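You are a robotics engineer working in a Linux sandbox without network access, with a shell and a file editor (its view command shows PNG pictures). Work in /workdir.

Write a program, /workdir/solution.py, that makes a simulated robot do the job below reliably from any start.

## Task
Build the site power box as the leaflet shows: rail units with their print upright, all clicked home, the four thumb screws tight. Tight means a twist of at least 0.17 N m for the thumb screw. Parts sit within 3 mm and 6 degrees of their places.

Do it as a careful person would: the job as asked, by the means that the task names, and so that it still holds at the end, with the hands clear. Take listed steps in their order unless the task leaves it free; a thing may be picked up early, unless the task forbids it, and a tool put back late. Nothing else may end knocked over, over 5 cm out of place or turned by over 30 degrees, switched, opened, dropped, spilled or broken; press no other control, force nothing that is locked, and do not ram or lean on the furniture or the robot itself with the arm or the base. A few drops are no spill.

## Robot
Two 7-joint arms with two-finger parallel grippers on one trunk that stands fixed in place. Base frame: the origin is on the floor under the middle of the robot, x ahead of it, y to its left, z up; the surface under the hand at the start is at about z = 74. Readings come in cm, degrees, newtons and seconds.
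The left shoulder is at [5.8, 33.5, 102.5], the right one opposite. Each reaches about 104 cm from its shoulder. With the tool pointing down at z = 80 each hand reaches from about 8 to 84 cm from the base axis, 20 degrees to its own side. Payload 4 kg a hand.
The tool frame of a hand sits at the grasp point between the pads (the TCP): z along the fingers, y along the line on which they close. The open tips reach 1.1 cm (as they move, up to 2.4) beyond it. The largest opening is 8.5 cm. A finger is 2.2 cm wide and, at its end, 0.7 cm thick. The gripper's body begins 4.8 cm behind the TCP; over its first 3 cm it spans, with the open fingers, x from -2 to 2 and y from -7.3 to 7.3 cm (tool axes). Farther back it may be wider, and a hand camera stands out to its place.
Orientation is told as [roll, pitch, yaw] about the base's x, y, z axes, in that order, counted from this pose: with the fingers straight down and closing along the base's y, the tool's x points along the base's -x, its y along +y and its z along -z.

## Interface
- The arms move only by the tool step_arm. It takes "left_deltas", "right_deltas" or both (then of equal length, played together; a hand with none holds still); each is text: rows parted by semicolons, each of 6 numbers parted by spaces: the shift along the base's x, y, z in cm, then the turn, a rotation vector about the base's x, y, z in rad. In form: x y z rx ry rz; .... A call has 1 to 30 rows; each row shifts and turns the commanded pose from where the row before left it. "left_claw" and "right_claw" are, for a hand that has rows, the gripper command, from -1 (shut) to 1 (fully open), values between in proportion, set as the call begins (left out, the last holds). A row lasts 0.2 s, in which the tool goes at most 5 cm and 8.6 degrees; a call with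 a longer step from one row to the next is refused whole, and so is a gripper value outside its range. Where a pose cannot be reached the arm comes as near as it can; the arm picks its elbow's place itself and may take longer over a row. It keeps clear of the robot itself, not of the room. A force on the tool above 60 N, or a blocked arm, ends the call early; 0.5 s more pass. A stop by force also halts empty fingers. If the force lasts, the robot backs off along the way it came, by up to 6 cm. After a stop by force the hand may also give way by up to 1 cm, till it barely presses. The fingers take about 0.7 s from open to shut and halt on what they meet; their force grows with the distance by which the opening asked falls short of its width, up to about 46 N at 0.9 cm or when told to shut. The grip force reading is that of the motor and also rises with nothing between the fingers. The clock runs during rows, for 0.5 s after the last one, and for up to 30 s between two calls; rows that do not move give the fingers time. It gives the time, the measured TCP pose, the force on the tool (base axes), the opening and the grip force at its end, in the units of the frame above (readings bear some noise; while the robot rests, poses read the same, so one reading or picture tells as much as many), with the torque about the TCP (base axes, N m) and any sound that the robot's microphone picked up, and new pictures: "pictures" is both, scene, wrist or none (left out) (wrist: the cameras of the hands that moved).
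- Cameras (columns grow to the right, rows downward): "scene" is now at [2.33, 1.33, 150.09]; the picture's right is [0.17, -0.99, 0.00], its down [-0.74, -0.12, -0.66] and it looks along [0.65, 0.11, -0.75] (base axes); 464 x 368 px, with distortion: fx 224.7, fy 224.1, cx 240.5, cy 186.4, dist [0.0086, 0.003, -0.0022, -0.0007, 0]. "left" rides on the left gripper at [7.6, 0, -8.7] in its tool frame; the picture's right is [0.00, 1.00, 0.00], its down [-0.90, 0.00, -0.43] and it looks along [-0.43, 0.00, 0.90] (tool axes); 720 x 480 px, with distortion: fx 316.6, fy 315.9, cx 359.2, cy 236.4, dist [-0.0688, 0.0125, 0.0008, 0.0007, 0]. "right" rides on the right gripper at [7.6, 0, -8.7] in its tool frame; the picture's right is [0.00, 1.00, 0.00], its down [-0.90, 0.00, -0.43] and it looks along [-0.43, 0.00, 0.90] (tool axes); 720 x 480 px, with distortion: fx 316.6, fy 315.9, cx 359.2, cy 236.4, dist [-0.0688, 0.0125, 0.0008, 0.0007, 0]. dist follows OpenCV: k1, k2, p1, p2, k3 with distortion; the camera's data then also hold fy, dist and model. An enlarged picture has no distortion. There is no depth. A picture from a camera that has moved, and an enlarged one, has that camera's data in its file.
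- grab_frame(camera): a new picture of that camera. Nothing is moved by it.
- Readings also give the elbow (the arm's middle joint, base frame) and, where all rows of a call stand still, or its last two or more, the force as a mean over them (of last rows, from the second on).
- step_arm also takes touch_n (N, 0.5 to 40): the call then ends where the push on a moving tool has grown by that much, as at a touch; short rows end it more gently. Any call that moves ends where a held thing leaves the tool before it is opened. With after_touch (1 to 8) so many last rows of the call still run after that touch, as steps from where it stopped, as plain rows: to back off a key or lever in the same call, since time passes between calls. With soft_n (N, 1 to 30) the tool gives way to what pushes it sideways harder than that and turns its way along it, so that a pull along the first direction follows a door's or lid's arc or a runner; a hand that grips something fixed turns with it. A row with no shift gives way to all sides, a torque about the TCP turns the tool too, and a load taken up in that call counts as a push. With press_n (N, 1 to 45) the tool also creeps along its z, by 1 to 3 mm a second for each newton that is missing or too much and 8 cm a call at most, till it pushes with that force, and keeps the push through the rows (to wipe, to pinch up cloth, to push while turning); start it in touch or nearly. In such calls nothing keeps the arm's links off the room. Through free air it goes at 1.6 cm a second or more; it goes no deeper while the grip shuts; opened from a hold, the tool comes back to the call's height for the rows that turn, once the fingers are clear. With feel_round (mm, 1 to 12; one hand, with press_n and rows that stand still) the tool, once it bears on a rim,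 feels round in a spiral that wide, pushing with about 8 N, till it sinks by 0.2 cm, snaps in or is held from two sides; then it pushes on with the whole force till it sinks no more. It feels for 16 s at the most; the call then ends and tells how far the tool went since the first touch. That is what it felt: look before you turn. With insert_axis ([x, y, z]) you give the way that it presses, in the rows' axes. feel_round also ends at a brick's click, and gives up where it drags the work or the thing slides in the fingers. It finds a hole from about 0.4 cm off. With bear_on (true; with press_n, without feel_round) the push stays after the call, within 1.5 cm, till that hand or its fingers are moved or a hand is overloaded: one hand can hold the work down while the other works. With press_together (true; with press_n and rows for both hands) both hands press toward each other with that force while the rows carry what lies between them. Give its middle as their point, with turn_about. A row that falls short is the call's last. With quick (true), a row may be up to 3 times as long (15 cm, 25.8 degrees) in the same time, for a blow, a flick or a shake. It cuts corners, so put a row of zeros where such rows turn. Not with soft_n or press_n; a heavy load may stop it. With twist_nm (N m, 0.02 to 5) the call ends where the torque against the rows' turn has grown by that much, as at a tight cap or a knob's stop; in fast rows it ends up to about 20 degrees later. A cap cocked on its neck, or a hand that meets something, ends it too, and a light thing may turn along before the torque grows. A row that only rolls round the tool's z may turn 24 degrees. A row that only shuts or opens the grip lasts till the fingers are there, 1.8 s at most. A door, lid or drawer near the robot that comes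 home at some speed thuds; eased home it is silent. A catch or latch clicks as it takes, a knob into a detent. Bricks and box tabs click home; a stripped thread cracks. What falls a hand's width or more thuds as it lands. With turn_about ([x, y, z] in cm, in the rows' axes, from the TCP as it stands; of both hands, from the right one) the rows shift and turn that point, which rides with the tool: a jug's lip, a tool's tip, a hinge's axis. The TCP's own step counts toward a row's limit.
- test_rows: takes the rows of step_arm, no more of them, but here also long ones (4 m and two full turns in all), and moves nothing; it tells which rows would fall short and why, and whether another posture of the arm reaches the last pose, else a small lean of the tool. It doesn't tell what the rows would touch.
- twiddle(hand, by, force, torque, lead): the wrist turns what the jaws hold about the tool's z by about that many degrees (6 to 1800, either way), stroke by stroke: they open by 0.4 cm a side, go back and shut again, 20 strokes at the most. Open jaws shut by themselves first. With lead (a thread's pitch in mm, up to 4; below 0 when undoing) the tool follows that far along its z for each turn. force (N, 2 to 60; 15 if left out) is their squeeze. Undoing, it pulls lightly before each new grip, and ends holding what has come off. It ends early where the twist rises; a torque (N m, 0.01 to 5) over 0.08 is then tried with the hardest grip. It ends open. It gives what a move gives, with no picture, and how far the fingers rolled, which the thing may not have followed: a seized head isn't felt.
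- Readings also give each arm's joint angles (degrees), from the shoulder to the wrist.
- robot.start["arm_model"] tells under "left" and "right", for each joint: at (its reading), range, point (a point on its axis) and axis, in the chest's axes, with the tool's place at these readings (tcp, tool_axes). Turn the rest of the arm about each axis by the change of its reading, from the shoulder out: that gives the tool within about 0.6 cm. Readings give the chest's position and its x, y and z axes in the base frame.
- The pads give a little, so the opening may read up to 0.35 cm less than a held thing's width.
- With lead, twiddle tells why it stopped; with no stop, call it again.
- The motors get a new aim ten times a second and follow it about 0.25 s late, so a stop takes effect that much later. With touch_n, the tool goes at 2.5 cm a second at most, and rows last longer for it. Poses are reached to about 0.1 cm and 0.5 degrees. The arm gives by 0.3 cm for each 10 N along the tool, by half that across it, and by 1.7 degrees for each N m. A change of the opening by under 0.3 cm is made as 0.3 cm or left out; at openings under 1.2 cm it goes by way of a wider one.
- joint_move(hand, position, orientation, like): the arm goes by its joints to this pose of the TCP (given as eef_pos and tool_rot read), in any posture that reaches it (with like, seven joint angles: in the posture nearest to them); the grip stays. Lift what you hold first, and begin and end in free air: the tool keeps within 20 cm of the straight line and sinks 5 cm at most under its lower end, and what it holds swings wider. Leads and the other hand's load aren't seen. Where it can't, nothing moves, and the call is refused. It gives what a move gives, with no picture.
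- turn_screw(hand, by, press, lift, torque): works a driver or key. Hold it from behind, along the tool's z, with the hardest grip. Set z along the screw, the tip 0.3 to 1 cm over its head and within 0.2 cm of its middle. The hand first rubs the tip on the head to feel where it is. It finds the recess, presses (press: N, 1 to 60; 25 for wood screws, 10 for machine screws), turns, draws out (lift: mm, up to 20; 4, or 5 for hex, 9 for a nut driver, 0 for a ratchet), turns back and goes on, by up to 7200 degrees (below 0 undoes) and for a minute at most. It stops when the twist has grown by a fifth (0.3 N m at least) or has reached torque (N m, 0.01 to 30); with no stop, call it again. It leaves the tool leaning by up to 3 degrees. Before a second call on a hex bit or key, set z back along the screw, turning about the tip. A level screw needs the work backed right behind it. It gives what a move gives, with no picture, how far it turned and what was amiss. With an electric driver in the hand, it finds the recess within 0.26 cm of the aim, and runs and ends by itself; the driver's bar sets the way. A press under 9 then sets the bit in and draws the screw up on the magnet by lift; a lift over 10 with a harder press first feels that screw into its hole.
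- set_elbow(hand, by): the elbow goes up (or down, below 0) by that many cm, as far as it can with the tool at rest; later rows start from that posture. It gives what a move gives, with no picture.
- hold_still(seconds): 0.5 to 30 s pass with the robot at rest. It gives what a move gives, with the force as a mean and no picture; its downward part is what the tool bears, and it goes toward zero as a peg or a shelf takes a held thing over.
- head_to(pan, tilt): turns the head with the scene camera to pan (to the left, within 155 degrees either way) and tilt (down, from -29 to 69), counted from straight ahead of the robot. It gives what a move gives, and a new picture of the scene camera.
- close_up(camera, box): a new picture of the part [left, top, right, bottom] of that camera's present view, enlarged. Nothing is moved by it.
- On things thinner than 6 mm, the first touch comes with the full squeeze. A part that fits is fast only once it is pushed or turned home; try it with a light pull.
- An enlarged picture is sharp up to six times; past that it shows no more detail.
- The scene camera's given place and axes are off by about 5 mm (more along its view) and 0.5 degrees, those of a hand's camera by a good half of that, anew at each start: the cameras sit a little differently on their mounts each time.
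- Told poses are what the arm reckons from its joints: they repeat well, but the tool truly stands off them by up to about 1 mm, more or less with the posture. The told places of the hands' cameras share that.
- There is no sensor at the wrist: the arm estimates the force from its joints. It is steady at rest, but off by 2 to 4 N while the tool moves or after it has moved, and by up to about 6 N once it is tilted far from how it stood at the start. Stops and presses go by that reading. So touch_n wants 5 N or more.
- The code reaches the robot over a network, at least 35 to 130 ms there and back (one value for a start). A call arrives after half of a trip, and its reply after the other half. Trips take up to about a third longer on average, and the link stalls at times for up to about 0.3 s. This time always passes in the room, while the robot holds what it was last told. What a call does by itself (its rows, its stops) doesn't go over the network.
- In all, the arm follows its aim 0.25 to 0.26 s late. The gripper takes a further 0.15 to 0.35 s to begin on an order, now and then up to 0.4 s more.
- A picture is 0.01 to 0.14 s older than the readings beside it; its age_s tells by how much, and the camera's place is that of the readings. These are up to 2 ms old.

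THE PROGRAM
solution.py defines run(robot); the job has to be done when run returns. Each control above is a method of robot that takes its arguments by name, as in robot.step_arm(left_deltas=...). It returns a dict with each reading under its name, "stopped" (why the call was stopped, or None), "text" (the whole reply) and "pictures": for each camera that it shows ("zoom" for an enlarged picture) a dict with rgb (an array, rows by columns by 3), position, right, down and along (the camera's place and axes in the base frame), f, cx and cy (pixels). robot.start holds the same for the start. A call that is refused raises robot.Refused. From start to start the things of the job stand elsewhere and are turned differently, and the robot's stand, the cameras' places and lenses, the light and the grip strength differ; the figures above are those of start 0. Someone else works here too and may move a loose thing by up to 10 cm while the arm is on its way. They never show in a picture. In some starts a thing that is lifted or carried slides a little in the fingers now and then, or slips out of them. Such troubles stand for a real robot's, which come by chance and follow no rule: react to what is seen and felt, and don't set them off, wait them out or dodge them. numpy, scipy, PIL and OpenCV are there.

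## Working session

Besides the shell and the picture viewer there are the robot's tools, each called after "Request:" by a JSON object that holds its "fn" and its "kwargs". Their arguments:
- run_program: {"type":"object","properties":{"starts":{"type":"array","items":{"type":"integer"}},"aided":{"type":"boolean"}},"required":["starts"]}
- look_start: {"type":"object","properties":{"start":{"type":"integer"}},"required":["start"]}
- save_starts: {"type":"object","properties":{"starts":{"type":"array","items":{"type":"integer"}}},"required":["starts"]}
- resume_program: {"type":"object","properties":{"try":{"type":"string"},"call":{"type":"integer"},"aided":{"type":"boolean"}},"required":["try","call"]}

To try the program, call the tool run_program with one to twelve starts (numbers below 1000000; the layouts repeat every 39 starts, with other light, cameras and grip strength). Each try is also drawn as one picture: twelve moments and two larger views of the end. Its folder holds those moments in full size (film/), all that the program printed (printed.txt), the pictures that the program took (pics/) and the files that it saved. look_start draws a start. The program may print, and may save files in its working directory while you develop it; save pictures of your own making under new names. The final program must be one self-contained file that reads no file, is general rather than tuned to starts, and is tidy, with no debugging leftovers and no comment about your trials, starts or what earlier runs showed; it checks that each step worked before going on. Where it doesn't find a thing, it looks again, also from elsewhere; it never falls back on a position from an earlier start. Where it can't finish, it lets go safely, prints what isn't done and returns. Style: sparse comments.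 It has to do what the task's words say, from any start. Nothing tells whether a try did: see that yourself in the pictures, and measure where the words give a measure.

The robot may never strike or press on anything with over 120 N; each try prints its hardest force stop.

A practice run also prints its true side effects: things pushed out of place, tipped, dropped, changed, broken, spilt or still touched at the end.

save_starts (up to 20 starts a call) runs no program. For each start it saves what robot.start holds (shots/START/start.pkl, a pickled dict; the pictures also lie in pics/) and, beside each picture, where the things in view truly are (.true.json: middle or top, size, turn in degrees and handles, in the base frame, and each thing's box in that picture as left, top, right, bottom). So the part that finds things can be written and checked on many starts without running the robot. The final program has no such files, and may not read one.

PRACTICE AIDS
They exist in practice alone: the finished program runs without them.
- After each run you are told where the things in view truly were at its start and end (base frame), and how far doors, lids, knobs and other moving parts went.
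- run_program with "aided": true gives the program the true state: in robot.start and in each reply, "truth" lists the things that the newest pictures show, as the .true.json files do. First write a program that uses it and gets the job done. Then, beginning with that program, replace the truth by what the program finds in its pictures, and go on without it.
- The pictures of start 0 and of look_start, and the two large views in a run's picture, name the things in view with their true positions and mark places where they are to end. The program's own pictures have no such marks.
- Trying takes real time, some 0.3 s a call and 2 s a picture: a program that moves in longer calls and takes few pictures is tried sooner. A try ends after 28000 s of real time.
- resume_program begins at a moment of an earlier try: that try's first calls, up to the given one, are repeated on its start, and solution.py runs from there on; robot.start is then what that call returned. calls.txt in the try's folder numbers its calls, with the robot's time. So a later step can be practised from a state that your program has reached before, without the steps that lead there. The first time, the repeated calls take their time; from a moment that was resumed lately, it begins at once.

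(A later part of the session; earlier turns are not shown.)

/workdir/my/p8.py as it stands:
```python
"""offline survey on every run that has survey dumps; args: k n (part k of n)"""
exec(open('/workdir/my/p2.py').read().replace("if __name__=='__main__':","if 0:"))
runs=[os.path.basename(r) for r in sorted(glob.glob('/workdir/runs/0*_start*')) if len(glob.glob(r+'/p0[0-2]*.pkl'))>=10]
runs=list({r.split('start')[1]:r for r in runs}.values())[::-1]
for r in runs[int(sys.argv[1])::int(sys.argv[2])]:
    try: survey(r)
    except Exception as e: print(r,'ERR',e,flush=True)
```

```bash
cd /workdir; cat src/60_job.py
```

```text
# ---------------------------------------------------------------- the job

AHEAD, AT_HAND = (150, 10, 570, 290), (70, 10, 650, 397)
WIDE_VIEWS = [(-19, 16), (-19, 45), (7, 45), (7, 16)]
CLOSE_VIEWS = [(-22, 11), (-22, 32), (-22, 53), (0, 53), (0, 32), (0, 11), (20, 11), (20, 32), (20, 53)]
ROUND_VIEWS = [(40, range(90, 271, 30), (0, 25, 45)), (33, (100, 115, 130), (45,)), (33, (230, 245, 260), (45,))]
CLICKING = RAIL_UNITS + OUTLETS + [WINDOW]
TIGHT = 0.22


class Job:
    def __init__(self, robot):
        readings = dict(robot.start)
        self.arms = [Arm(robot, name, readings) for name in HANDS]
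        self.scene = Scene(table_middle(robot.start["pictures"]["scene"]))
        self.active = self.arms[0]

    def park(self, arm):
        arm.travel(pose((36, 48 * arm.kinematics.side, 105), turn("z", 180) @ DOWN), self.scene.relief(), opening=WIDEST)

    def use(self, arm):
        if self.active is not arm:
            self.park(self.active)
        self.active = arm

    # ------------------------------------------------------------ looking

    def overlook(self, point, far, arms=None, yaws=range(90, 271, 30), leans=(0, 25, 45)):
        """A picture of a point from far cm away, or None if there is no way there."""
        choices = []
        for arm in arms or self.arms:
            turns = pose(rotation=(turn("z", yaws)[:, None] @ turn("y", leans) @ DOWN).reshape(-1, 3, 3))
            cameras = turns @ arm.mount
            tools = pose(point - far * cameras[:, :3, :3] @ unit(np.array([0, -0.27, 1])) - cameras[:, :3, 3]) @ turns
            costs = arm.kinematics.strain(tools) + angle(arm.aim, tools) / 90 + 3 * (arm is not self.active)
            choices.append((costs.min(), arm, tools[costs.argmin()]))
        cost, arm, tool = min(choices, key=lambda choice: choice[0])
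        if np.isfinite(cost):
            with suppress(Failed):
                self.use(arm)
                arm.travel(tool, self.scene.relief(), opening=WIDEST)
                return arm.picture(AHEAD)

    def sweep(self, arm, views, far):
        """Pictures of the arm's half of the table, one by one."""
        for x, y in views:
            place = np.r_[self.scene.table + (x, y * arm.kinematics.side), TABLE_Z]
            picture = self.overlook(place, far, [arm], [180], [25]) or self.overlook(place, far - 3, [arm])
            if picture:
                yield picture

    def survey(self):
        scene, pictures = self.scene, []
        for arm in self.arms:
            arm.line(raised(arm.aim, max(0, 105 - arm.aim[2, 3])), opening=WIDEST)
        for arm in self.arms[::-1]:
            own = list(self.sweep(arm, WIDE_VIEWS, 48))
            own += filter(None, [self.overlook(np.r_[scene.table - (9, 0), TABLE_Z], 36, [arm], [yaw]) for yaw in (115, 245)])
            arm.camera.balance(own)
            pictures += own
        scene.align(pictures)
        scene.search(pictures, LARGE, single=True)
        calibrate(pictures, scene.known, [])
        scene.find_leaflet(pictures)
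        scene.search(pictures)
        calibrate(pictures, [t for t in scene.known if t.kind not in (LEAFLET, WINDOW, SCREW, BUSBAR)], [])
        if scene.lost:
            self.recover([place for picture in pictures for place in scene.strangers(picture)])

    def rescan(self, place, wanted=()):
        """Looks at a place from above and, if one of the wanted things is missing or may have fallen, from two sides."""
        scene, pictures, focus, unsure = self.scene, [], place, wanted
        for far, yaws, leans in ROUND_VIEWS:
            if unsure and len(pictures) == 1:
                focus = scene.trace(unsure[0], pictures, place) if unsure[0].pose is None else unsure[0].centre
            if (unsure or not pictures) and (picture := self.overlook(np.r_[focus[:2], TABLE_Z + 2], far, None, yaws, leans)):
                pictures.append(picture)
                scene.recheck(pictures)
                scene.search(pictures, levels=[SURE])
                unsure = [thing for thing in wanted if thing.kind.holds and (thing.pose is None or thing.former is None)]
        if pictures:
            for thing in unsure:
                scene.hunt(thing, pictures, focus)
            scene.confirm(pictures[0], place)
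            scene.search(pictures, levels=[CONVINCING] * 2)

    def recover(self, suspects=()):
        """Looks for lost things: where they were and at unexplained places, then all over the table and in the case."""
        scene, tried = self.scene, []
        for _ in range(3):
            for thing in scene.lost:
                if thing.pose is None and thing.last is not None:
                    place, thing.last = thing.last, None
                    self.rescan(place, [thing])
        for place in suspects:
            if scene.lost and all(np.linalg.norm(place - other) > 8 for other in tried):
                tried.append(place)
                self.rescan(place)
        for arm in sorted(self.arms, key=lambda arm: arm is not self.active):
            views = self.sweep(arm, CLOSE_VIEWS, 36)
            while scene.lost and (picture := next(views, None)):
                scene.recheck([picture])
                scene.search([picture])
                tried += scene.strangers(picture)
        for place in [t.centre for t in scene.known if t is scene.case] + tried[:6]:
            if scene.lost:
                self.rescan(place, scene.lost)
        for thing in scene.lost:
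            thing.last = None

    def find(self, kind):
        """The loose things of a kind; those astray come before the others."""
        scene = self.scene
        if any(t.last is not None for t in scene.lost) or not {kind, CASE} <= {t.kind for t in scene.known}:
            self.recover()
        for wanted in (CASE, kind):
            if not any(t.kind is wanted for t in scene.known):
                raise Failed(f"the {wanted.name} is not to be seen")
        things = [t for t in scene.known if t.kind is kind]
        return [t for t in things if t.astray] or things

    def look(self, arm, focus, slides=SLIDES[:1]):
        """Checks the surroundings of a point from where the hand is; returns the places near it that are unexplained."""
        scene, picture = self.scene, arm.picture(AT_HAND, shadow=1.0)
        carried = self.check_hold(arm, picture, slides) if arm.held else []
        scene.confirm(picture, focus, carried)
        return [place for place in scene.strangers(picture, carried) if np.linalg.norm((place - focus)[:2]) < 10]

    def check_hold(self, arm, picture, slides):
        """Measures how the thing lies in the fingers; the clear window shows only against the table."""
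        thing, others, pads = arm.held, self.scene.parts(), backed(arm.tool, 1 - fingertip(arm.gap))
        if arm.emptied:
            raise Failed(f"the {thing.kind.name} slipped")
        thing.pose = arm.tool @ arm.hold
        thing.merit = refit(thing, [picture], others, IN_HAND, SLID, pads, slides)
        if thing.merit < BELIED * thing.kind.plainness:
            thing.merit = refit(thing, [picture], others, IN_HAND, SLID, pads, SLIDES)
        if thing.kind is WINDOW and thing.merit < BELIED:
            thing.pose = arm.tool @ arm.hold
        thing.oriented = thing.oriented or orient(thing, [picture], others)
        arm.hold = inv(arm.tool) @ thing.pose
        return thing.parts

    def approach(self, kind, seat):
        """Plans a move and checks it from close by until it holds."""
        scene, move, seen, examined = self.scene, None, None, False
        for attempt in range(7):
            things = self.find(kind)
            move = next_move(scene, self.arms, [move.thing] if move and move.thing in things else things, seat, move)
            arm, thing, view, before = move.arm, move.thing, move.viewpoint, move.thing.pose
            if seen is thing and arm is self.active and (attempt > 3 or distance(arm.aim, view) < 8 and angle(arm.aim, view) < 35):
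                return move
            with move.shunned_on_failure():
                self.use(arm)
                arm.travel(view, self.scene.relief(), glide(view, move.tool), WIDEST)
            odd = self.look(arm, thing.centre)
            seen = thing if all(t.last is None for t in scene.lost) else None
            if seen and not examined and (odd or move.anchor is not None and not thing.oriented):
                self.rescan(odd[0] if odd else thing.centre)
                seen, examined = None, True
            elif seen and attempt > 1 and distance(before, thing.pose) < 0.3 and angle(before, thing.pose) < 4:
                return move
        raise Failed(f"the {kind.name} could not be made out")

    # ------------------------------------------------------------ handling

    def take(self, move):
        arm, thing, grasp, tool = move.arm, move.thing, move.grasp, move.tool
        along_pads = unit(Z - tool[2, 1] * tool[:3, 1])
        way = [pose(2.5 * along_pads) @ tool] * bool(along_pads[2] < 0.98) + [tool]
        arm.travel(way[0], self.scene.relief(), way, grasp.opening)
        if not all(arm.lower(at, 12, 0.3) for at in way):
            raise Failed(f"the fingers met something at the {thing.kind.name}")
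        arm.grip(0.0)
        if thing.kind is SCREW and SCREW_HEAD < arm.gap < grasp.width:
            grasp = grasp._replace(width=round(arm.gap, 1))
        if not -0.45 < arm.gap - grasp.width < 0.25:
            arm.grip(grasp.opening)
            arm.line(raised(way[0], 2))
            self.scene.lose(thing, gone=True)
            raise Failed(f"the fingers did not close on the {thing.kind.name}")
        arm.held, arm.hold, arm.grasp, arm.clicked = thing, inv(grasp.tool), grasp, False
        self.scene.things.remove(thing)
        if thing.kind is WINDOW:
            self.look(arm, thing.centre)

    def hand_over(self, giver):
        """Passes a busbar that is held edgeways to the other hand, which can stand it up."""
        taker = next(arm for arm in self.arms if arm is not giver)
        place, grasp = meeting(self.scene, giver, taker)
        self.hover(Move(0, giver.held, giver, giver.grasp, place))
        tool = giver.tool @ giver.hold @ grasp.tool
        try:
            taker.travel(backed(tool, 6), self.scene.relief(), [tool], grasp.opening)
            if taker.lower(tool, 12, 0.3):
                taker.grip(0.0)
            if abs(taker.gap - grasp.width) > 0.3:
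                taker.grip(grasp.opening)
                taker.line(backed(tool, 6))
                raise Failed("the busbar could not be handed over")
        except Failed:
            self.park(taker)
            raise
        taker.held, taker.hold, taker.grasp = giver.held, inv(grasp.tool), grasp
        giver.held, self.active = None, taker
        giver.grip(giver.grasp.opening)
        giver.line(backed(giver.aim, 8))
        self.park(giver)

    def drag(self, move):
        arm, thing, tool = move.arm, move.thing, move.tool
        shift = move.goal @ inv(thing.pose)
        arm.travel(tool, self.scene.relief(), [shift @ tool], 0.0)
        arm.lower(raised(tool, -0.6), 7, 0)
        if abs(arm.tool[2, 3] - tool[2, 3]) < 0.4:
            pressing = raised(arm.aim, -0.25)
            arm.run([pressing] + glide(pressing, shift @ pressing, 0.6))
            thing.pose = move.goal
        arm.line(raised(arm.aim, 2.5), 0.6)
        thing.handled += 1
        self.scene.lose(thing)

    def release(self, arm):
        thing = arm.held
        thing.pose = arm.tool @ arm.hold
        arm.grip(arm.grasp.opening)
        arm.held = None
        arm.line(raised(arm.aim, 2.5), 1.25)
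        return thing

    def leave(self, thing, astray=False):
        """Enters a thing that the hand has let go of among those that lie about."""
        self.scene.things.append(thing)
        thing.astray, thing.trust, thing.handled = astray, 1, thing.handled + 1
        if astray or thing.kind.at_rest(thing.pose):
            thing.put(thing.pose)
        else:
            self.scene.lose(thing, gone=True)

    def hover(self, move, slides=SLIDES[:1]):
        """Lifts the held thing, brings it straight over its place and returns the tool's pose at that place."""
        arm, scene = move.arm, self.scene
        arm.free(glide(arm.aim, raised(arm.aim, 1.5), 0.75))
        for _ in range(3):
            arm.travel(move.goal @ inv(arm.hold), scene.relief())
            self.look(arm, move.goal[:3, 3], slides)
            if move.anchor is not None and move.anchor.pose is None:
                raise Failed("the case has moved")
            tool = move.goal @ inv(arm.hold)
            above = raised(tool, arm.aim[2, 3] - tool[2, 3])
            if distance(above, arm.aim) < 1 and angle(above, arm.aim) < 6:
                break
        planned = move.goal @ arm.grasp.tool
        slid = distance(tool, planned) > 0.5 or angle(tool, planned) > 5
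        if slid and not has_room(tool[None], arm.grasp.width, arm.grasp.opening, scene.relief(), 0.4)[0]:
            raise Failed(f"the {move.thing.kind.name} has slid in the fingers")
        arm.free(glide(arm.aim, above))
        return tool

    def set_down(self, move):
        arm = move.arm
        tool = self.hover(move)
        if not arm.lower(raised(tool, -0.15), 10, 0.8):
            if not arm.emptied:
                self.scene.block(move.goal)
            raise Failed(f"the {move.thing.kind.name} could not be set down")
        self.leave(self.release(arm))

    def gauge(self, arm, tool):
        """Touches the cover beside the hole with the screw's tip; returns the tool's pose at the hole, corrected by what was felt."""
        case, relief = self.scene.case.pose, self.scene.relief()
        inward = -np.sign(apply(inv(case), (tool @ arm.hold)[:3, 3]))
        spots = pose(np.array([(1.1, 0, 0), (0.8, 0.8, 0), (0, 1.1, 0)]) * inward @ case[:3, :3].T) @ raised(tool, SCREW_SINK)
        spot = spots[np.argmin(relief.lacking(spots, np.vstack(hand_points(SCREW_HEAD, SCREW_HEAD)[:2]), 1))]
        arm.free(glide(arm.aim, raised(spot, arm.aim[2, 3] - spot[2, 3])))
        arm.lower(raised(spot, 0.9), 10, 0.3)
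        arm.lower(raised(spot, -1.0), 10, 0, 0.15)
        error = arm.tool[2, 3] - spot[2, 3]
        log("  gauge %.2f" % error)
        if arm.emptied or abs(error) > 0.85:
            raise Failed("the thumb screw has slid in the fingers")
        return raised(tool, error)

    def feel_in(self, arm, tool, radius):
        """Lowers the held thing at its place, then at spots around that, until it sinks in."""
        kind = arm.held.kind
        allowed, depth, step, stretch = 0.7 if kind in RAIL_UNITS + OUTLETS else 0.32, 1.5, 2.0, 1
        if kind is SCREW:
            tool, allowed, depth, step, stretch = self.gauge(arm, tool), 0.18, 0.7, 0.15, 2
        across = unit(tool[:3, 1] * (1, 1, 0))
        ring = turn("z", [0, 180, 60, 240, 120, 300])[:, :2, 0] @ [stretch * np.cross(across, Z), across]
        for aside in [0 * X, *(radius * ring)]:
            spot = pose(aside) @ tool
            if aside.any() or kind is SCREW:
                arm.free([raised(arm.aim, 0.6), raised(spot, arm.aim[2, 3] + 0.6 - spot[2, 3])])
            sunk = arm.lower(raised(spot, -depth), 10, depth + allowed, step)
            log("  proud %.2f" % (arm.tool[2, 3] - tool[2, 3]))
            if arm.emptied:
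                raise Failed(f"the {kind.name} slipped")
            if sunk:
                return arm.tool[2, 3] - tool[2, 3] > -0.6 * depth
        return False

    def press_home(self, arm):
        """Presses the held part down; one that should click and does not is pressed harder and tried with a light pull."""
        kind = arm.held.kind
        if kind not in (SCREW, COVER):
            arm.line(raised(arm.aim, -5), 1.0, touch_n=40)
        if kind not in CLICKING or arm.clicked:
            return True
        rest = arm.aim
        arm.run(glide(rest, raised(rest, -1.5), 0.3) + [raised(rest, -1.5), rest])
        if arm.clicked or arm.line(raised(rest, 1), 0.25, touch_n=7)["stopped"]:
            arm.line(rest)
            return True
        return False

    def seat(self, move):
        arm, thing, kind = move.arm, move.thing, move.thing.kind
        twins = move.goal @ kind.same
        home = kind in CLICKING and np.any((distance(twins, thing.pose) < 0.5) & (angle(twins, thing.pose) < 5)) and self.press_home(arm)
        for radius, slides in ((0.15, SLIDES[:1]), (0.3, SLIDES), (0.2, SLIDES)):
            home = home or self.feel_in(arm, self.hover(move, slides), radius) and self.press_home(arm)
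        if not home:
            raise Failed(f"the {kind.name} does not go into its place")
        self.release(arm)

    def run_down(self, arm, stroke):
        """Turns a screw with the full grip: first past the length of its thread, then until a slow twist meets the torque."""
        step = angle(stroke[0], stroke[1])
        for turned in np.arange(0, 2 * SCREW_TURN, step * (len(stroke) - 1)):
            arm.grip(0.0)
            if abs(arm.gap - SCREW_HEAD) > 0.4:
                raise Failed("the fingers did not close on the thumb screw")
            slow = round(22 / step) if turned > SCREW_TURN + 90 else 0
            if slow and "torque" in (arm.line(stroke[slow], 1.7, twist_nm=TIGHT)["stopped"] or ""):
                return
            arm.free(stroke[slow + 1:])
            arm.grip(SCREW_HEAD + 1)
            arm.free(stroke[-2::-1])
        raise Failed("a thumb screw does not tighten")

    def tighten(self, screw, seat):
        scene = self.scene
        arm, stroke = best_stroke(scene, sorted(self.arms, key=lambda arm: arm is not self.active), screw, seat)
        log("NOTE stroke", arm.name, len(stroke), tilt(stroke[0]).round())
        self.use(arm)
        arm.travel(arm.within_reach(standoff(scene.case.pose @ stroke[0])), scene.relief(), scene.case.pose @ stroke, WIDEST)
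        self.look(arm, screw.centre)
        if not self.standing([screw], seat):
            raise Failed("a thumb screw does not stand in its hole")
        stroke = list(scene.case.pose @ stroke)
        arm.travel(stroke[0], scene.relief(), stroke, SCREW_HEAD + 1)
        try:
            if not arm.lower(stroke[0], 12, 0.3):
                raise Failed("the fingers met something at the thumb screw")
            self.run_down(arm, stroke)
        finally:
            arm.grip(SCREW_HEAD + 1)
            arm.line(raised(arm.aim, 3))
        scene.things.remove(screw)

    def standing(self, screws, seat):
        """The screw that stands in a seat, if any."""
        case = self.scene.case.pose
        return next((s for s in screws if case is not None and s.pose is not None and upright(s.pose) and distance(s.pose, case @ seat) < 0.9), None)

    def let_go(self):
        """Frees the hand: sets down what it holds, also if that has turned in the fingers, or notes where it fell."""
        arm, scene = self.active, self.scene
        for attempt in range(4):
            if arm.emptied:
                thing, arm.held = arm.held, None
                if arm.gap > 0.4:
                    arm.lower(raised(arm.aim, TABLE_Z - arm.aim[2, 3]), 10, 0)
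                    arm.grip(min(arm.gap + 1, WIDEST))
                thing.pose = pose(np.clip(arm.trail[:3, 3] - arm.tool[:3, 3], -4, 4)) @ arm.tool @ arm.hold
                scene.things.append(thing)
                scene.lose(thing, gone=True)
                thing.shunned = []
                arm.line(arm.within_reach(raised(arm.aim, 7)))
            with suppress(Failed):
                if arm.held and attempt < 3:
                    self.set_down(Planner(scene, self.arms, arm.held, None).stow(arm))
                elif arm.held:
                    arm.lower(raised(arm.aim, TABLE_Z - arm.aim[2, 3]), 10, 0)
                    self.leave(self.release(arm))

    def advance(self, kind, seat):
        """One move toward fitting a part; tells whether it is fitted."""
        things = self.find(kind)
        if kind is SCREW and (screw := self.standing(things, seat)):
            self.tighten(screw, seat)
            return True
        move = self.approach(kind, raised(seat, SCREW_TRAVEL * (kind is SCREW)))
        if not move.grasp.width:
            self.drag(move)
            return False
        with move.shunned_on_failure():
            self.take(move)
            if move.place is None:
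                if kind is BUSBAR and move.grasp.width > 2:
                    self.hand_over(move.arm)
                self.let_go()
            elif move.anchor is None:
                self.set_down(move)
            else:
                self.seat(move)
        if move.anchor is not None and kind is SCREW:
            move.thing.pose = move.goal
            self.leave(move.thing, astray=True)
        return move.anchor is not None and kind is not SCREW

    def fit_part(self, kind, seat):
        """Works on a part until it is fitted; after every second mishap it takes a fresh look at the part and the case."""
        scene, troubles = self.scene, []
        for _ in range(18):
            try:
                if self.advance(kind, seat):
                    return scene.case.seated.append((kind, seat))
            except Failed as failure:
                log("FAILED", failure)
                troubles.append(str(failure))
                self.let_go()
                if troubles.count(troubles[-1]) > 4:
                    break
                if len(troubles) % 2 == 0 and not scene.lost:
                    for place in [t.centre for t in scene.known if t.kind in (kind, CASE)]:
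                        self.rescan(place)
        raise Failed(troubles[-1] if troubles else f"the {kind.name} could not be brought to its place")

    def undone(self):
        return [f"{kind.name} not {'tight' if kind is SCREW else 'fitted'}" for kind, _ in STEPS[len(self.scene.case.seated):]]


def run(robot):
    job = Job(robot)
    try:
        job.survey()
        for kind, place in STEPS:
            job.fit_part(kind, pose(place))
    except Failed as failure:
        print(f"Stopped, as {failure}.")
    for arm in job.arms:
        with suppress(Failed):
            job.park(arm)
    print("Not done: " + ", ".join(job.undone()) if job.undone() else "The power box is built.")
```

```bash
cd /workdir; pkill -f my/p8.py; cat src/00_head.py src/05_col.py src/10_shape.py src/15_parts.py
```

```text
"""Builds the site power box. Lengths are in cm, angles in degrees, poses are 4x4 matrices."""
import copy
import itertools
from contextlib import contextmanager, suppress
from functools import cached_property, lru_cache
from typing import NamedTuple

import cv2
import numpy as np
from scipy.ndimage import gaussian_filter1d
from scipy.spatial import ConvexHull
from scipy.spatial.transform import Rotation

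X, Y, Z = np.eye(3)
DOWN = np.diag([-1.0, 1.0, -1.0])
TABLE_Z = 74.0
TABLE_HALF = np.array([35.0, 65.0])
HANDS = ("left", "right")
WIDEST = 8.52


class Failed(Exception):
    """A step did not work; the caller may look again and retry."""


# ---------------------------------------------------------------- poses

def turn(axis, degrees):
    a = np.radians(np.asarray(degrees, float))
    i, j = {"x": (1, 2), "y": (2, 0), "z": (0, 1)}[axis]
    m = np.zeros(a.shape + (3, 3))
    m[..., 3 - i - j, 3 - i - j] = 1
    m[..., i, i] = m[..., j, j] = np.cos(a)
    m[..., j, i] = np.sin(a)
    m[..., i, j] = -np.sin(a)
    return m


def pose(position=(0, 0, 0), rotation=np.eye(3)):
    position, rotation = np.asarray(position, float), np.asarray(rotation, float)
    m = np.zeros(np.broadcast_shapes(position.shape[:-1], rotation.shape[:-2]) + (4, 4))
    m[..., :3, :3], m[..., :3, 3], m[..., 3, 3] = rotation, position, 1
    return m


def yawed(degrees):
    return pose(rotation=turn("z", degrees))


def inv(m):
    return np.linalg.inv(m)


def apply(m, points):
    offset = m[..., None, :3, 3] if m.ndim > 2 else m[:3, 3]
    return np.asarray(points, float) @ np.swapaxes(m[..., :3, :3], -1, -2) + offset


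def raised(m, by):
    return pose(np.multiply.outer(by, Z)) @ m


def backed(m, by):
    return m @ pose(np.multiply.outer(by, -Z))


def unit(v):
    return v / (np.linalg.norm(v, axis=-1, keepdims=True) + 1e-12)


def rotvec(rotation):
    return Rotation.from_matrix(rotation).as_rotvec()


def spin(vector):
    return Rotation.from_rotvec(vector).as_matrix()


def twist(six):
    return pose(six[:3], spin(six[3:]))


def aligning(a, b):
    """The least turn that takes direction a to direction b."""
    axis = np.cross(a, b)
    if np.linalg.norm(axis) < 1e-6 and a @ b < 0:
        return spin(np.pi * unit(np.cross(a, X if abs(a[0]) < 0.9 else Y)))
    return spin(unit(axis) * np.arctan2(np.linalg.norm(axis), a @ b))


def angle(a, b):
    trace = np.sum(a[..., :3, :3] * b[..., :3, :3], axis=(-1, -2))
    return np.degrees(np.arccos(np.clip((trace - 1) / 2, -1, 1)))


def distance(a, b):
    return np.linalg.norm(a[..., :3, 3] - b[..., :3, 3], axis=-1)


def heading(m):
    return np.degrees(np.arctan2(m[..., 1, 0], m[..., 0, 0]))


def grid(*axes):
    return np.stack(np.meshgrid(*axes, indexing="ij"), -1).reshape(-1, len(axes))


def spaced(low, high, step):
    return np.linspace(low, high, int(np.ceil((high - low) / step - 1e-6)) + 1)


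# ---------------------------------------------------------------- colours

# Each material in deep shade, in dim light and in full light, when the table has the colour TABLE_TINT.
TABLE_TINT = np.array([108.0, 140.0, 133.0])
COLOURS = {
    "table": ((34, 48, 46), (67, 88, 83), (134, 173, 164)),
    "glass": ((56, 73, 73), (74, 93, 93), (141, 173, 173)),
    "white": ((66, 71, 66), (190, 187, 176), (255, 255, 247)),
    "grey": ((47, 51, 50), (122, 124, 122), (190, 190, 187)),
    "slate": ((36, 42, 43), (82, 86, 85), (150, 150, 147)),
    "black": ((8, 8, 8), (15, 15, 15), (90, 86, 81)),
    "floor": ((55, 55, 52), (92, 90, 86), (238, 230, 212)),
    "steel": ((45, 52, 50), (98, 104, 100), (255, 255, 255)),
    "paper": ((78, 73, 63), (180, 168, 152), (260, 246, 224)),
    "wood": ((45, 40, 24), (195, 168, 125), (265, 235, 182)),
    "copper": ((65, 38, 15), (185, 112, 62), (262, 245, 195)),
    "brass": ((60, 50, 20), (120, 100, 40), (230, 195, 90)),
    "red": ((42, 19, 16), (160, 34, 30), (230, 68, 58)),
    "orange": ((100, 42, 12), (215, 97, 27), (265, 132, 48)),
    "yellow": ((55, 48, 6), (168, 137, 22), (255, 210, 65)),
    "green": ((16, 52, 24), (44, 130, 66), (80, 188, 102)),
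    "blue": ((18, 37, 72), (38, 75, 142), (78, 132, 222)),
}
MATERIALS = list(COLOURS)
BLACK, GLASS, GREY = map(MATERIALS.index, ("black", "glass", "grey"))
SHINE = np.array([{"copper": 1.8, "brass": 1.5, "steel": 1.4}.get(m, 1) for m in MATERIALS], np.float32)
PALEST = np.array([0.58 if m in ("red", "orange", "yellow", "green", "blue") else 1 for m in MATERIALS], np.float32)


def opponent(rgb):
    """Brightness, warmth and greenness."""
    return rgb @ np.array([[1 / 3, 1, -0.5], [1 / 3, 0, 1], [1 / 3, -1, -0.5]], np.float32)


SHADES = opponent(np.array(list(COLOURS.values()), np.float32))
HUES = np.array([[np.interp(np.arange(256), np.r_[0, s[:, 0]], np.r_[0, s[:, k]]) for k in (1, 2)] for s in SHADES], np.float32)


def likeness(colour, material, lit=True, strengths=None):
    """How well opponent colours suit a material, from 0 to 1; lit surfaces face upward, and a sheen makes them paler."""
    light = colour[..., 0]
    level = np.clip(light, 0, 255).astype(int)
    warm, green = HUES[material, 0, level], HUES[material, 1, level]
    strength = (colour[..., 1] * warm + 4 * colour[..., 2] * green) / (warm ** 2 + 4 * green ** 2 + 1)
    strength = np.clip(strength, *(strengths or (PALEST[material], 1)))
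    warm, green = warm * strength, green * strength
    vivid, very_green = np.abs(warm), np.maximum(np.abs(green) - 14, 0)
    low = np.where(lit, SHADES[material, 1, 0], SHADES[material, 0, 0])
    mirroring = np.where(np.equal(material, BLACK) & np.logical_not(lit), np.clip((60 - light) / 15, 0, 1), 0)
    errors = [(light - np.clip(light, low, SHADES[material, 2, 0] / np.sqrt(strength))) / (5 + 0.1 * light + 0.12 * vivid + 0.2 * very_green),
              (colour[..., 1] - warm) / (7 + 0.04 * light + 0.14 * vivid + 10 * mirroring),
              (colour[..., 2] - green) / (2.6 + 0.012 * light + 0.035 * vivid + 0.17 * very_green + 3 * mirroring)]
    return np.exp(-sum(e ** 2 for e in errors) / 2 / SHINE[material] ** 2)


def veiled(colour):
    """How well colours suit the parts as they look through the window."""
    paled = [likeness(colour, MATERIALS.index(m), False, (0.22, 0.5)) for m in ("yellow", "orange", "red", "blue")]
    return np.max(paled + [0.5 * likeness(colour, GREY, False)], 0) * np.clip((colour[..., 0] - 55) / 20, 0, 1)


# ---------------------------------------------------------------- shapes

def span(v):
    return (-v, v) if np.isscalar(v) else sorted(v)


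def block(material, x, y, z, top=0.0, bottom=0.0):
    """A box with bevelled top or bottom edges; a single number means minus to plus."""
    (x0, x1), (y0, y1) = span(x), span(y)
    levels = [(z[0], bottom), (z[0] + bottom, 0), (z[1] - top, 0), (z[1], top)]
    return material, np.array([(a, b, h) for h, k in levels for a in (x0 + k, x1 - k) for b in (y0 + k, y1 - k)])


def drum(material, profile, x=0.0, y=0.0, sides=24):
    """A turned solid from (height, radius) pairs."""
    a = np.arange(sides) * 2 * np.pi / sides
    return material, np.array([(x + r * c, y + r * s, h) for h, r in profile for c, s in zip(np.cos(a), np.sin(a))])


def disc(material, radius, height, x=0.0, y=0.0):
    return drum(material, [(height - 0.05, radius), (height + 0.01, radius)], x, y, sides=12)


def slab(material, x, y, profile):
    """A plate with rounded corners of the given (height, radius) profile."""
    radius = max(r for _, r in profile)
    return material, np.vstack([drum(material, profile, a, b, 12)[1] for a in span(x - radius) for b in span(y - radius)])


def moved(solid, by):
    return solid[0], apply(by, solid[1])


class Shape:
    """A union of convex solids; those without a material are holes."""

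    def __init__(self, solids):
        self.solids, planes, owners, edges, faces = [], [], [], [], []
        for index, (material, points) in enumerate(solids):
            hull = ConvexHull(points)
            own, face = np.unique(hull.equations.round(5) + 0.0, axis=0, return_inverse=True)
            face = face.ravel()
            for i, k in zip(*np.nonzero(face[:, None] < face[hull.neighbors])):
                edges.append(points[np.delete(hull.simplices[i], k)])
                faces.append((len(planes) + face[i], len(planes) + face[hull.neighbors[i, k]]))
            planes += list(own)
            owners += [index] * len(own)
            self.solids.append(points[hull.vertices])
        self.planes, self.owner = np.array(planes, np.float32), np.array(owners)
        self.edges, self.faces = np.array(edges), np.array(faces)
        self.first = np.searchsorted(self.owner, np.arange(len(solids)))
        self.material = np.array([MATERIALS.index(m) if m else -1 for m, _ in solids])
        self.hollow = self.material < 0
        self.sharp = np.sum(self.planes[self.faces[:, 0], :3] * self.planes[self.faces[:, 1], :3], 1) < 0.8
        points = np.vstack([p for m, p in solids if m])
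        self.corners = points[ConvexHull(points).vertices]
        self.centre = (points.min(0) + points.max(0)) / 2
        self.radius = np.linalg.norm(points - self.centre, axis=1).max()

    def clearance(self, points):
        """Roughly how far points lie outside the shape."""
        heights = (self.planes[:, :3] @ np.float32(part).T + self.planes[:, 3:] for part in np.array_split(points, len(points) // 4000 + 1))
        return np.concatenate([np.maximum.reduceat(part, self.first)[~self.hollow].min(0) for part in heights])

    def cast(self, eye, targets):
        """Along rays from the eye: depth (1 at the target), material and surface normal."""
        height = -(self.planes[:, :3] @ eye.astype(np.float32) + self.planes[:, 3])
        slope = self.planes[:, :3] @ (targets - eye).T.astype(np.float32)
        slope[np.abs(slope) < 1e-9] = 1e-9
        t = height[:, None] / slope
        enter = np.maximum.reduceat(np.where(slope < 0, t, -1e9), self.first)
        leave = np.minimum.reduceat(np.where(slope > 0, t, 1e9), self.first)
        for h in np.flatnonzero(self.hollow):
            inside = (enter >= enter[h]) & (enter < leave[h]) & ~self.hollow[:, None]
            enter = np.where(inside, leave[h], enter)
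        enter = np.where((enter < leave) & (enter > 0) & ~self.hollow[:, None], enter, np.inf)
        solid, depth = enter.argmin(0), enter.min(0)
        sign = np.where(self.hollow[self.owner], -1, 1)[:, None]
        plane = ((t == depth) & (slope * sign < 0)).argmax(0)
        return depth, self.material[solid], (self.planes[:, :3] * sign)[plane]

    @lru_cache(64)
    def surface(self, count):
        """About count points spread over the outside, with their materials and normals."""
        random, found = np.random.default_rng(0), []
        for direction in Rotation.create_group("I").apply(unit(np.array([0.3, 0.1, 1]))):
            eye, targets = self.centre + 50 * self.radius * direction, self.centre + self.radius * random.uniform(-1, 1, (count, 3))
            depth, material, normal = self.cast(eye, targets)
            hit = np.isfinite(depth)
            found.append((eye + depth[hit, None] * (targets[hit] - eye), material[hit], normal[hit]))
        points, material, normal = map(np.concatenate, zip(*found))
        chosen = random.permutation(len(points))[:count]
        return np.float32(points[chosen]), material[chosen], np.float32(normal[chosen])

    def outline(self, eye, spacing):
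        """Points on the edges that may show from the eye, with their directions."""
        facing = (self.planes[:, :3] @ eye + self.planes[:, 3] > 0)[self.faces]
        hollow = self.hollow[self.owner[self.faces[:, 0]]]
        chosen = np.flatnonzero(np.where(hollow, self.sharp, (facing[:, 0] != facing[:, 1]) | (facing[:, 0] & self.sharp)))
        start, along = self.edges[chosen, 0], self.edges[chosen, 1] - self.edges[chosen, 0]
        counts = (np.linalg.norm(along, axis=1) / spacing + chosen * 0.618 % 1).astype(int)
        edge = np.repeat(np.arange(len(chosen)), counts)
        share = (np.arange(len(edge)) - np.repeat(counts.cumsum() - counts, counts) + 0.5) / counts[edge]
        return start[edge] + share[:, None] * along[edge], unit(along[edge])


def cast(parts, eye, targets):
    """What rays meet first among (shape, pose) pairs and the table: depth, material, normal, part index."""
    rays = targets - eye
    depth = (TABLE_Z - eye[2]) / np.minimum(rays[:, 2], -1e-6)
    material, owner, normal = np.zeros(len(rays), int), np.full(len(rays), -1), np.tile(Z, (len(rays), 1))
    for index, (shape, at) in enumerate(parts):
        near = np.flatnonzero(np.linalg.norm(np.cross(unit(rays), apply(at, shape.centre) - eye), axis=1) < shape.radius)
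        if len(near):
            d, m, n = shape.cast(apply(inv(at), eye), apply(inv(at), targets[near]))
            hit = d < depth[near]
            near = near[hit]
            depth[near], material[near], normal[near], owner[near] = d[hit], m[hit], n[hit] @ at[:3, :3].T, index
    return depth, material, normal, owner


# ---------------------------------------------------------------- the parts

BOTH = (-1, 1)
FLOOR, RIM = 0.6, 5.4
RIBS = -11.7 + np.r_[0, 4, 8 + 2.2 * np.arange(8)]
RAIL_Y, POCKET_Y, BUSBAR_Y = 4.2, -5.4, -0.7
POCKETS = (-7.6, 0, 7.6)
SCREW_HEAD, SCREW_SINK, SCREW_TRAVEL, SCREW_TURN = 2.2, 0.8, 0.6, 2160
BOSSES = [(13.3 * a, 8.0 * b) for a, b in ((-1, -1), (1, 1), (1, -1), (-1, 1))]


def case_solids():
    wall = (FLOOR, RIM)
    solids = [block("black", 14.5, (8.83 * k, 9.2 * k), wall) for k in BOTH]
    solids += [block("black", (-14.5, -14.13), (1.4 * k, 9.2 * k), wall) for k in BOTH]
    solids += [block("black", (14.13, 14.5), 9.2, wall), block("black", (-14.5, -14.13), 1.4, (FLOOR, 2.0))]
    solids += [block("floor", 14.5, 9.2, (0, FLOOR)), block("steel", 11.7, (RAIL_Y - 1.72, RAIL_Y + 1.72), (FLOOR, 1.1))]
    solids += [drum("black", [(FLOOR, 0.8), (RIM, 0.8)], x, y, 16) for x, y in BOSSES]
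    solids += [block("black", (x - 0.15, x + 0.15), (RAIL_Y - 2.4, RAIL_Y + 2.4), (FLOOR, 1.65), top=0.08) for x in RIBS]
    for x, k in itertools.product(POCKETS, BOTH):
        solids += [block("black", (x + 2.05 * k, x + 2.35 * k), (POCKET_Y - 2.05, POCKET_Y + 2.05), (FLOOR, 1.58), top=0.08),
                   block("black", (x - 2.35, x + 2.35), (POCKET_Y + 1.75 * k, POCKET_Y + 2.05 * k), (FLOOR, 1.58), top=0.08)]
    for k in BOTH:
        solids.append(block("black", (7.62 * k, 7.88 * k), (BUSBAR_Y - 0.8, BUSBAR_Y + 0.8), (FLOOR, 1.97)))
        solids += [block("black", (6.4 * k, 7.7 * k), (BUSBAR_Y + 0.55 * j, BUSBAR_Y + 0.8 * j), (FLOOR, 1.97)) for j in BOTH]
    return solids


def cover_solids():
    through = (0.49, 0.91)
    solids = [slab("yellow", 14.5, 9.2, [(0.5, 0.7), (0.9, 0.7)]), block(None, 11.65, (RAIL_Y - 2.37, RAIL_Y + 2.37), through)]
    solids += [drum(None, [(z, 2.31) for z in through], x, POCKET_Y) for x in POCKETS]
    solids += [disc("black", 0.37, 0.9, x, y) for x, y in BOSSES]
    solids.append(block("black", 4.9, (-1.77, -0.43), (3.1, 4.3), top=0.12, bottom=0.12))
    for k in BOTH:
        solids += [block("black", (4.0 * k, 4.9 * k), (-1.7, -0.5), (0.9, 3.3)), block("black", 10, (8.5 * k, 8.78 * k), (0, 0.5)),
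                   block("yellow", (12.26 * k, 12.56 * k), (RAIL_Y - 1.5, RAIL_Y + 1.5), (0.9, 1.4))]
        solids += [block("yellow", (7.5 * k, 10 * k), (RAIL_Y + 2.77 * j, RAIL_Y + 3.07 * j), (0.9, 1.4)) for j in BOTH]
    return solids


def unit_solids(colour, half, lever=None, dot=None):
    solids = [block(colour, half, 4, (0.55, 4.4)), block(colour, half, 2.25, (4.4, 6), top=0.15)]
    solids += [block(colour, half, (1.8 * k, 4 * k), (0, 0.55), bottom=0.17) for k in BOTH]
    if lever:
        return solids + [block(lever, half - 0.3, (-1.17, -0.32), (6, 6.8), top=0.1)]
    return solids + [drum(dot, [(6, 0.38), (6.08, 0.33)], y=-0.8, sides=12)]


def outlet_solids(colour):
    return [drum(colour, [(4.6, 2.18), (7.55, 2.18), (7.8, 1.98)], sides=32),
            slab(colour, 2.7, 2.7, [(4.05, 0.17), (4.13, 0.25), (4.52, 0.25), (4.6, 0.17)]),
            block("slate", 2, 1.7, (0, 4.05), bottom=0.2), disc("black", 0.36, 7.8, y=-0.86),
            *[disc("black", 0.26, 7.8, 0.77 * k, 0.47) for k in BOTH]]


def gland_solids():
    solids = [block("white", 0.25, 1.34, (0, 3.4))]
    for k in BOTH:
        outward = pose((0, 0, 1.7), turn("y", 90 * k))
        solids += [block("white", (0.25 * k, 0.6 * k), 1.9, (0, 3.4)), moved(disc("black", 0.6, 1.7), outward),
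                   moved(drum("white", [(0.6, 1.3), (1.4, 1.3), (1.7, 1.0)], sides=6), outward)]
    return solids


def busbar_solids():
    return [block("copper", 7.2, 0.34, (1.8, 2.7)), block("black", 7.5, 0.5, (0, 1.8))]


def screw_solids():
    return [drum("steel", [(2.4, 0.95), (2.55, 1.1), (3.65, 1.1), (3.8, 0.95)]),
            drum("steel", [(1.4, 0.66), (2.4, 0.66)], sides=16), drum("steel", [(0, 0.25), (1.4, 0.25)], sides=12)]


def leaflet_solids():
    sheet = np.array([(x, y, z) for x in span(21) for y, z in ((0, 0), (14, 26.6), (14.3, 26.6), (0.3, 0))])
    return [("paper", sheet), block("floor", 21, (0.3, 19), (0, 0.2))]


def strip_solids():
    return [block("wood", 8.45, 1.4, (0, 1.6))]


class Hold(NamedTuple):
    """Two opposite faces, across the y axis of a frame in the part, and the leans about y from which to take them."""
    width: float
    x: float
    z: tuple
    frame: np.ndarray = np.eye(4)
    leans: tuple = (0, 45)
    cost: float = 0.0


class Kind:
    """A sort of thing: its shape, how it may lie, the turns that leave its outline alike or all of it the same, and its holds."""

    def __init__(self, name, solids, lying=(), alike=(0,), same=(0,), holds=(), spare=(), colour=None, plainness=1.0):
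        self.name, self.solids, self.lying, self.holds, self.spare, self.plainness = name, solids, lying, holds, spare, plainness
        self.alike, self.same, self.unmarked = yawed(alike), yawed(same), len(alike) <= len(same)
        self.colour = MATERIALS.index(colour or solids[0][0])
        self.marks = [MATERIALS.index(solids[-1][0])]

    @cached_property
    def shape(self):
        return Shape(self.solids)

    @cached_property
    def rests(self):
        """Poses on the table, upright first, with the middle over the origin."""
        return np.array([self.lowered(pose(rotation=turn(*way))) for way in [("x", 0), *self.lying]])

    @property
    def usual_rests(self):
        """A screw does not stand on its tip, and seldom lies tipped down onto it."""
        return self.rests[1:3] if self is SCREW else self.rests

    @property
    def all_rests(self):
        return (self.usual_rests[:, None] @ self.alike).reshape(-1, 4, 4)

    @cached_property
    def stances(self):
        """Every pose in which it can stand on the table without toppling."""
        found = []
        for normal in np.unique(ConvexHull(self.shape.corners).equations[:, :3].round(4), axis=0):
            at = self.lowered(pose(rotation=aligning(unit(normal), -Z)))
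            corners = np.float32(apply(at, self.shape.corners))
            if cv2.pointPolygonTest(cv2.convexHull(corners[corners[:, 2] < TABLE_Z + 0.01, :2]), (0, 0), True) > 0.45:
                found.append(at)
        return found

    def lowered(self, at):
        """A pose turned alike, with the middle over the origin and the lowest corner on the table."""
        x, y, _ = at[:3, :3] @ self.shape.centre
        return pose((-x, -y, TABLE_Z - (self.shape.corners @ at[2, :3]).min()), at[:3, :3])

    def at_rest(self, at):
        return angle(self.settled(at), at) < 7 and abs(apply(self.settled(at), self.shape.centre) - apply(at, self.shape.centre))[2] < 0.45

    def settled(self, at):
        """The nearest pose in which it rests on the table."""
        rests = (self.rests[:, None] @ self.alike[:2]).reshape(-1, 4, 4)
        rest = rests[np.argmax(rests[:, 2, :3] @ at[2, :3])]
        relative = at[:3, :3] @ rest[:3, :3].T
        degrees = np.degrees(np.arctan2(relative[1, 0] - relative[0, 1], relative[0, 0] + relative[1, 1]))
        return pose(apply(at, self.shape.centre) * (1, 1, 0), turn("z", degrees)) @ rest


def rail_unit(name, colour, half, **mark):
    ends = [pose((0, 0, 2.2), turn("x", 90 * k)) for k in BOTH]
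    holds = [Hold(4.5, half, (4.4, 5.85), leans=(0, 90)), Hold(8.0, half, (1.5, 4.4), leans=(30, 135), cost=3.5),
             *[Hold(4.4, half, (2.35, 3.85), end, (45, 135), 1.0) for end in ends]]
    spare = [*[Hold(4.4, half, (2.35, 3.85), end, (0, 30), 1.0) for end in ends], *[Hold(2 * half, 2, (1.5, 4), end @ yawed(90)) for end in ends],
             Hold(2 * half, 2.25, (3.5, 6), yawed(90), cost=1.0), Hold(2 * half, 4, (-3, -0.55), pose(rotation=DOWN) @ yawed(90))]
    return Kind(name, unit_solids(colour, half, **mark), [("y", 90)], (0, 180), holds=holds, spare=spare)


def outlet(name, colour):
    holds, spare = [Hold(4.36, 0.4, (4.6, 7.55), yawed(d), (0, 30 if d % 90 else 90)) for d in range(0, 180, 30)], []
    for width, half, frame in ((3.4, 2, yawed(0)), (4, 1.7, yawed(90))):
        holds.append(Hold(width, half, (1.2, 4.0), frame, (75, 135), 0.5))
        spare += [Hold(width, half, (-2.5, 0), frame @ pose(rotation=DOWN), (0, 30)), Hold(5.4, 2.4, (4.05, 4.6), frame, (45, 135), 2.0)]
    return Kind(name, outlet_solids(colour), [("y", 80), ("x", 76)], (0, 180, 90, 270), holds=holds, spare=spare)


def lengthwise(askew):
    """A hold on the two ends of a screw that lies too near a wall for the fingers to pass beside it."""
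    frame = pose((0, 0, 1.9), turn("y", -90)) @ yawed(90 + askew) @ pose((askew / 60, -0.13 * bool(askew), 0))
    return Hold(4.0 if askew else 3.8, 0.3, (-0.5, -0.25), frame, cost=abs(askew) / 10)


CASE = Kind("case", case_solids(), colour="floor")
LEAFLET = Kind("leaflet", leaflet_solids(), plainness=0.6)
STRIP = Kind("screw holder", strip_solids(), alike=(0, 180), same=(0, 180))
GLAND = Kind("cable gland", gland_solids(), alike=(0, 180), same=(0, 180),
             holds=[Hold(3.4, 0.8, (0.9, 2.5), yawed(90))],
             spare=[Hold(3.4, 0.8, (0.9, 2.5), yawed(90), (60, 135)), Hold(3.8, 0.6, (0.2, 3.2), leans=(0, 135), cost=1.0),
                    *[Hold(2.25, 0.6, (0.7, 1.5), pose((0, 0, 1.7), turn("y", 90 * k)) @ yawed(d), (0, 30), 2.0) for k in BOTH for d in (0, 60, 120)]])
BUSBAR = Kind("busbar", busbar_solids(), [("x", 90)], (0, 180), (0, 180),
              [Hold(1.0, 7, (0.2, 1.8)), Hold(0.68, 7, (1.8, 2.7), cost=1.0)],
              [Hold(2.75, 7, (-0.4, 0.4), pose((0, 0, 1.35), turn("x", 90 * k)), (0, 0), 2.0) for k in BOTH], plainness=0.75)
MAIN = rail_unit("main switch", "red", 1.8, lever="black")
TRIP = rail_unit("earth leakage trip", "grey", 1.8, lever="blue")
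SURGE = rail_unit("surge arrester", "orange", 0.9, dot="green")
LAMP = rail_unit("supply lamp", "black", 0.9, dot="red")
BREAKER = rail_unit("circuit breaker", "white", 0.9, lever="black")
NEUTRAL = rail_unit("neutral block", "blue", 0.9, dot="brass")
EARTH = rail_unit("earth block", "green", 0.9, dot="brass")
RAIL_UNITS = [MAIN, TRIP, SURGE, LAMP, BREAKER, BREAKER, BREAKER, NEUTRAL, EARTH]
YELLOW_OUTLET, BLUE_OUTLET = outlet("yellow outlet", "yellow"), outlet("blue outlet", "blue")
OUTLETS = [YELLOW_OUTLET, BLUE_OUTLET, BLUE_OUTLET]
COVER = Kind("cover", cover_solids(), holds=[Hold(1.34, 3.5, (3.2, 4.2), pose((0, -1.1, 0)))])
SCREW = Kind("thumb screw", screw_solids(), [("y", 90), ("y", 180), ("y", 72)], same=range(0, 360, 30), plainness=0.8,
             holds=[Hold(SCREW_HEAD, 0.35, (2.5, 3.7), yawed(d), (0, 30 if d else 135)) for d in range(0, 180, 30)],
             spare=[lengthwise(d) for d in (0, 8, -8, 16, -16, 28, -28)])
WINDOW = Kind("window", [block("glass", 12.2, 2.7, (0, 2.4))], alike=(0, 180), same=(0, 180), holds=[Hold(5.4, 11, (0.2, 2.4))],
              plainness=0.8)

# The leaflet's order, with each part's place in the case.
STEPS = [(GLAND, (-14.315, 0, 2.0)), (BUSBAR, (0, BUSBAR_Y, FLOOR)),
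         *[(kind, (x, RAIL_Y, FLOOR)) for kind, x in zip(RAIL_UNITS, (RIBS[1:] + RIBS[:-1]) / 2)],
         *[(kind, (x, POCKET_Y, FLOOR)) for kind, x in zip(OUTLETS, POCKETS)],
         (COVER, (0, 0, RIM - 0.5)), *[(SCREW, (x, y, RIM - 1.0)) for x, y in BOSSES], (WINDOW, (0, RAIL_Y, RIM + 0.4))]


class Thing:
    """One thing. It is astray when it does not simply rest on the table, and lost when it has no pose."""

    def __init__(self, kind, at=None):
        self.kind, self.pose, self.seated, self.oriented = kind, at, [], kind.unmarked
        self.former = self.last = None
        self.astray, self.trust, self.handled, self.shunned = False, 1, 0, []

    def put(self, at):
        self.pose = min(at @ self.kind.same, key=lambda twin: twin[2, 0]) if self.astray else self.kind.settled(at)

    def copy(self, at):
        twin = copy.copy(self)
        twin.pose = at
        return twin

    @property
    def parts(self):
        return [(self.kind.shape, self.pose)] + [(kind.shape, self.pose @ seat) for kind, seat in self.seated]

    @property
    def centre(self):
        return apply(self.pose, self.kind.shape.centre)

    def overlaps(self, other):
        """Whether a good part of the smaller thing lies over or under the larger one."""
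        small, large = sorted((self, other), key=lambda thing: thing.kind.shape.radius)
        outline = cv2.convexHull(np.float32(apply(large.pose, large.kind.shape.corners)[:, :2]))
        points = apply(small.pose, small.kind.shape.surface(250)[0][:80])[:, :2]
        return np.mean([cv2.pointPolygonTest(outline, point.tolist(), True) > 0.1 for point in points]) > 0.22


def fingertip(gap):
    """How far the tips reach beyond the tool's origin."""
    return np.sqrt(5.75 ** 2 - (gap / 2 - 0.57) ** 2) - 3.3


def hand_boxes(shut, opening):
    """The room that the gripper takes between two gaps, in its tool frame: fingertips, links and body."""
    tip, root, inner, outer = fingertip(shut), fingertip(opening), shut / 2, opening / 2
    tips = [box for k in BOTH for box in ((1.1, (k * inner, k * (outer + 0.7)), (root - 3.75, tip)),
                                          (0.75, (k * outer, k * (outer + 1.3)), (root - 3.9, tip - 0.65)))]
    links = [(1.6, (k * (inner + 0.2), k * (outer + 3.3)), (root - 6, tip - 3.8)) for k in BOTH] + [(2, 6.1 + 0.16 * opening, (-9.5, -4.8))]
    body = [(3.8, 3.8, (-20, -10)), ((-5.4, -3), 1.6, (-12, -8.2)), ((3.5, 9.8), 1.6, (-12, -8.2)),
            ((3.5, 8), 4.7, (-17, -14)), (4.8, 4.8, (-36, -20))]
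    return tips, links, body


def box_points(boxes, step):
    """Points over the faces of boxes."""
    found = []
    for box in boxes:
        points = grid(*[spaced(*span(side), step) for side in box])
        found.append(points[((points == points.min(0)) | (points == points.max(0))).any(1)])
    return np.vstack(found)


@lru_cache(64)
def finger_shape(gap):
    tips, links, _ = hand_boxes(gap, gap)
    return Shape([block("black", *[np.add(span(side), (-0.1, 0.1)) for side in box]) for box in tips + links])
```

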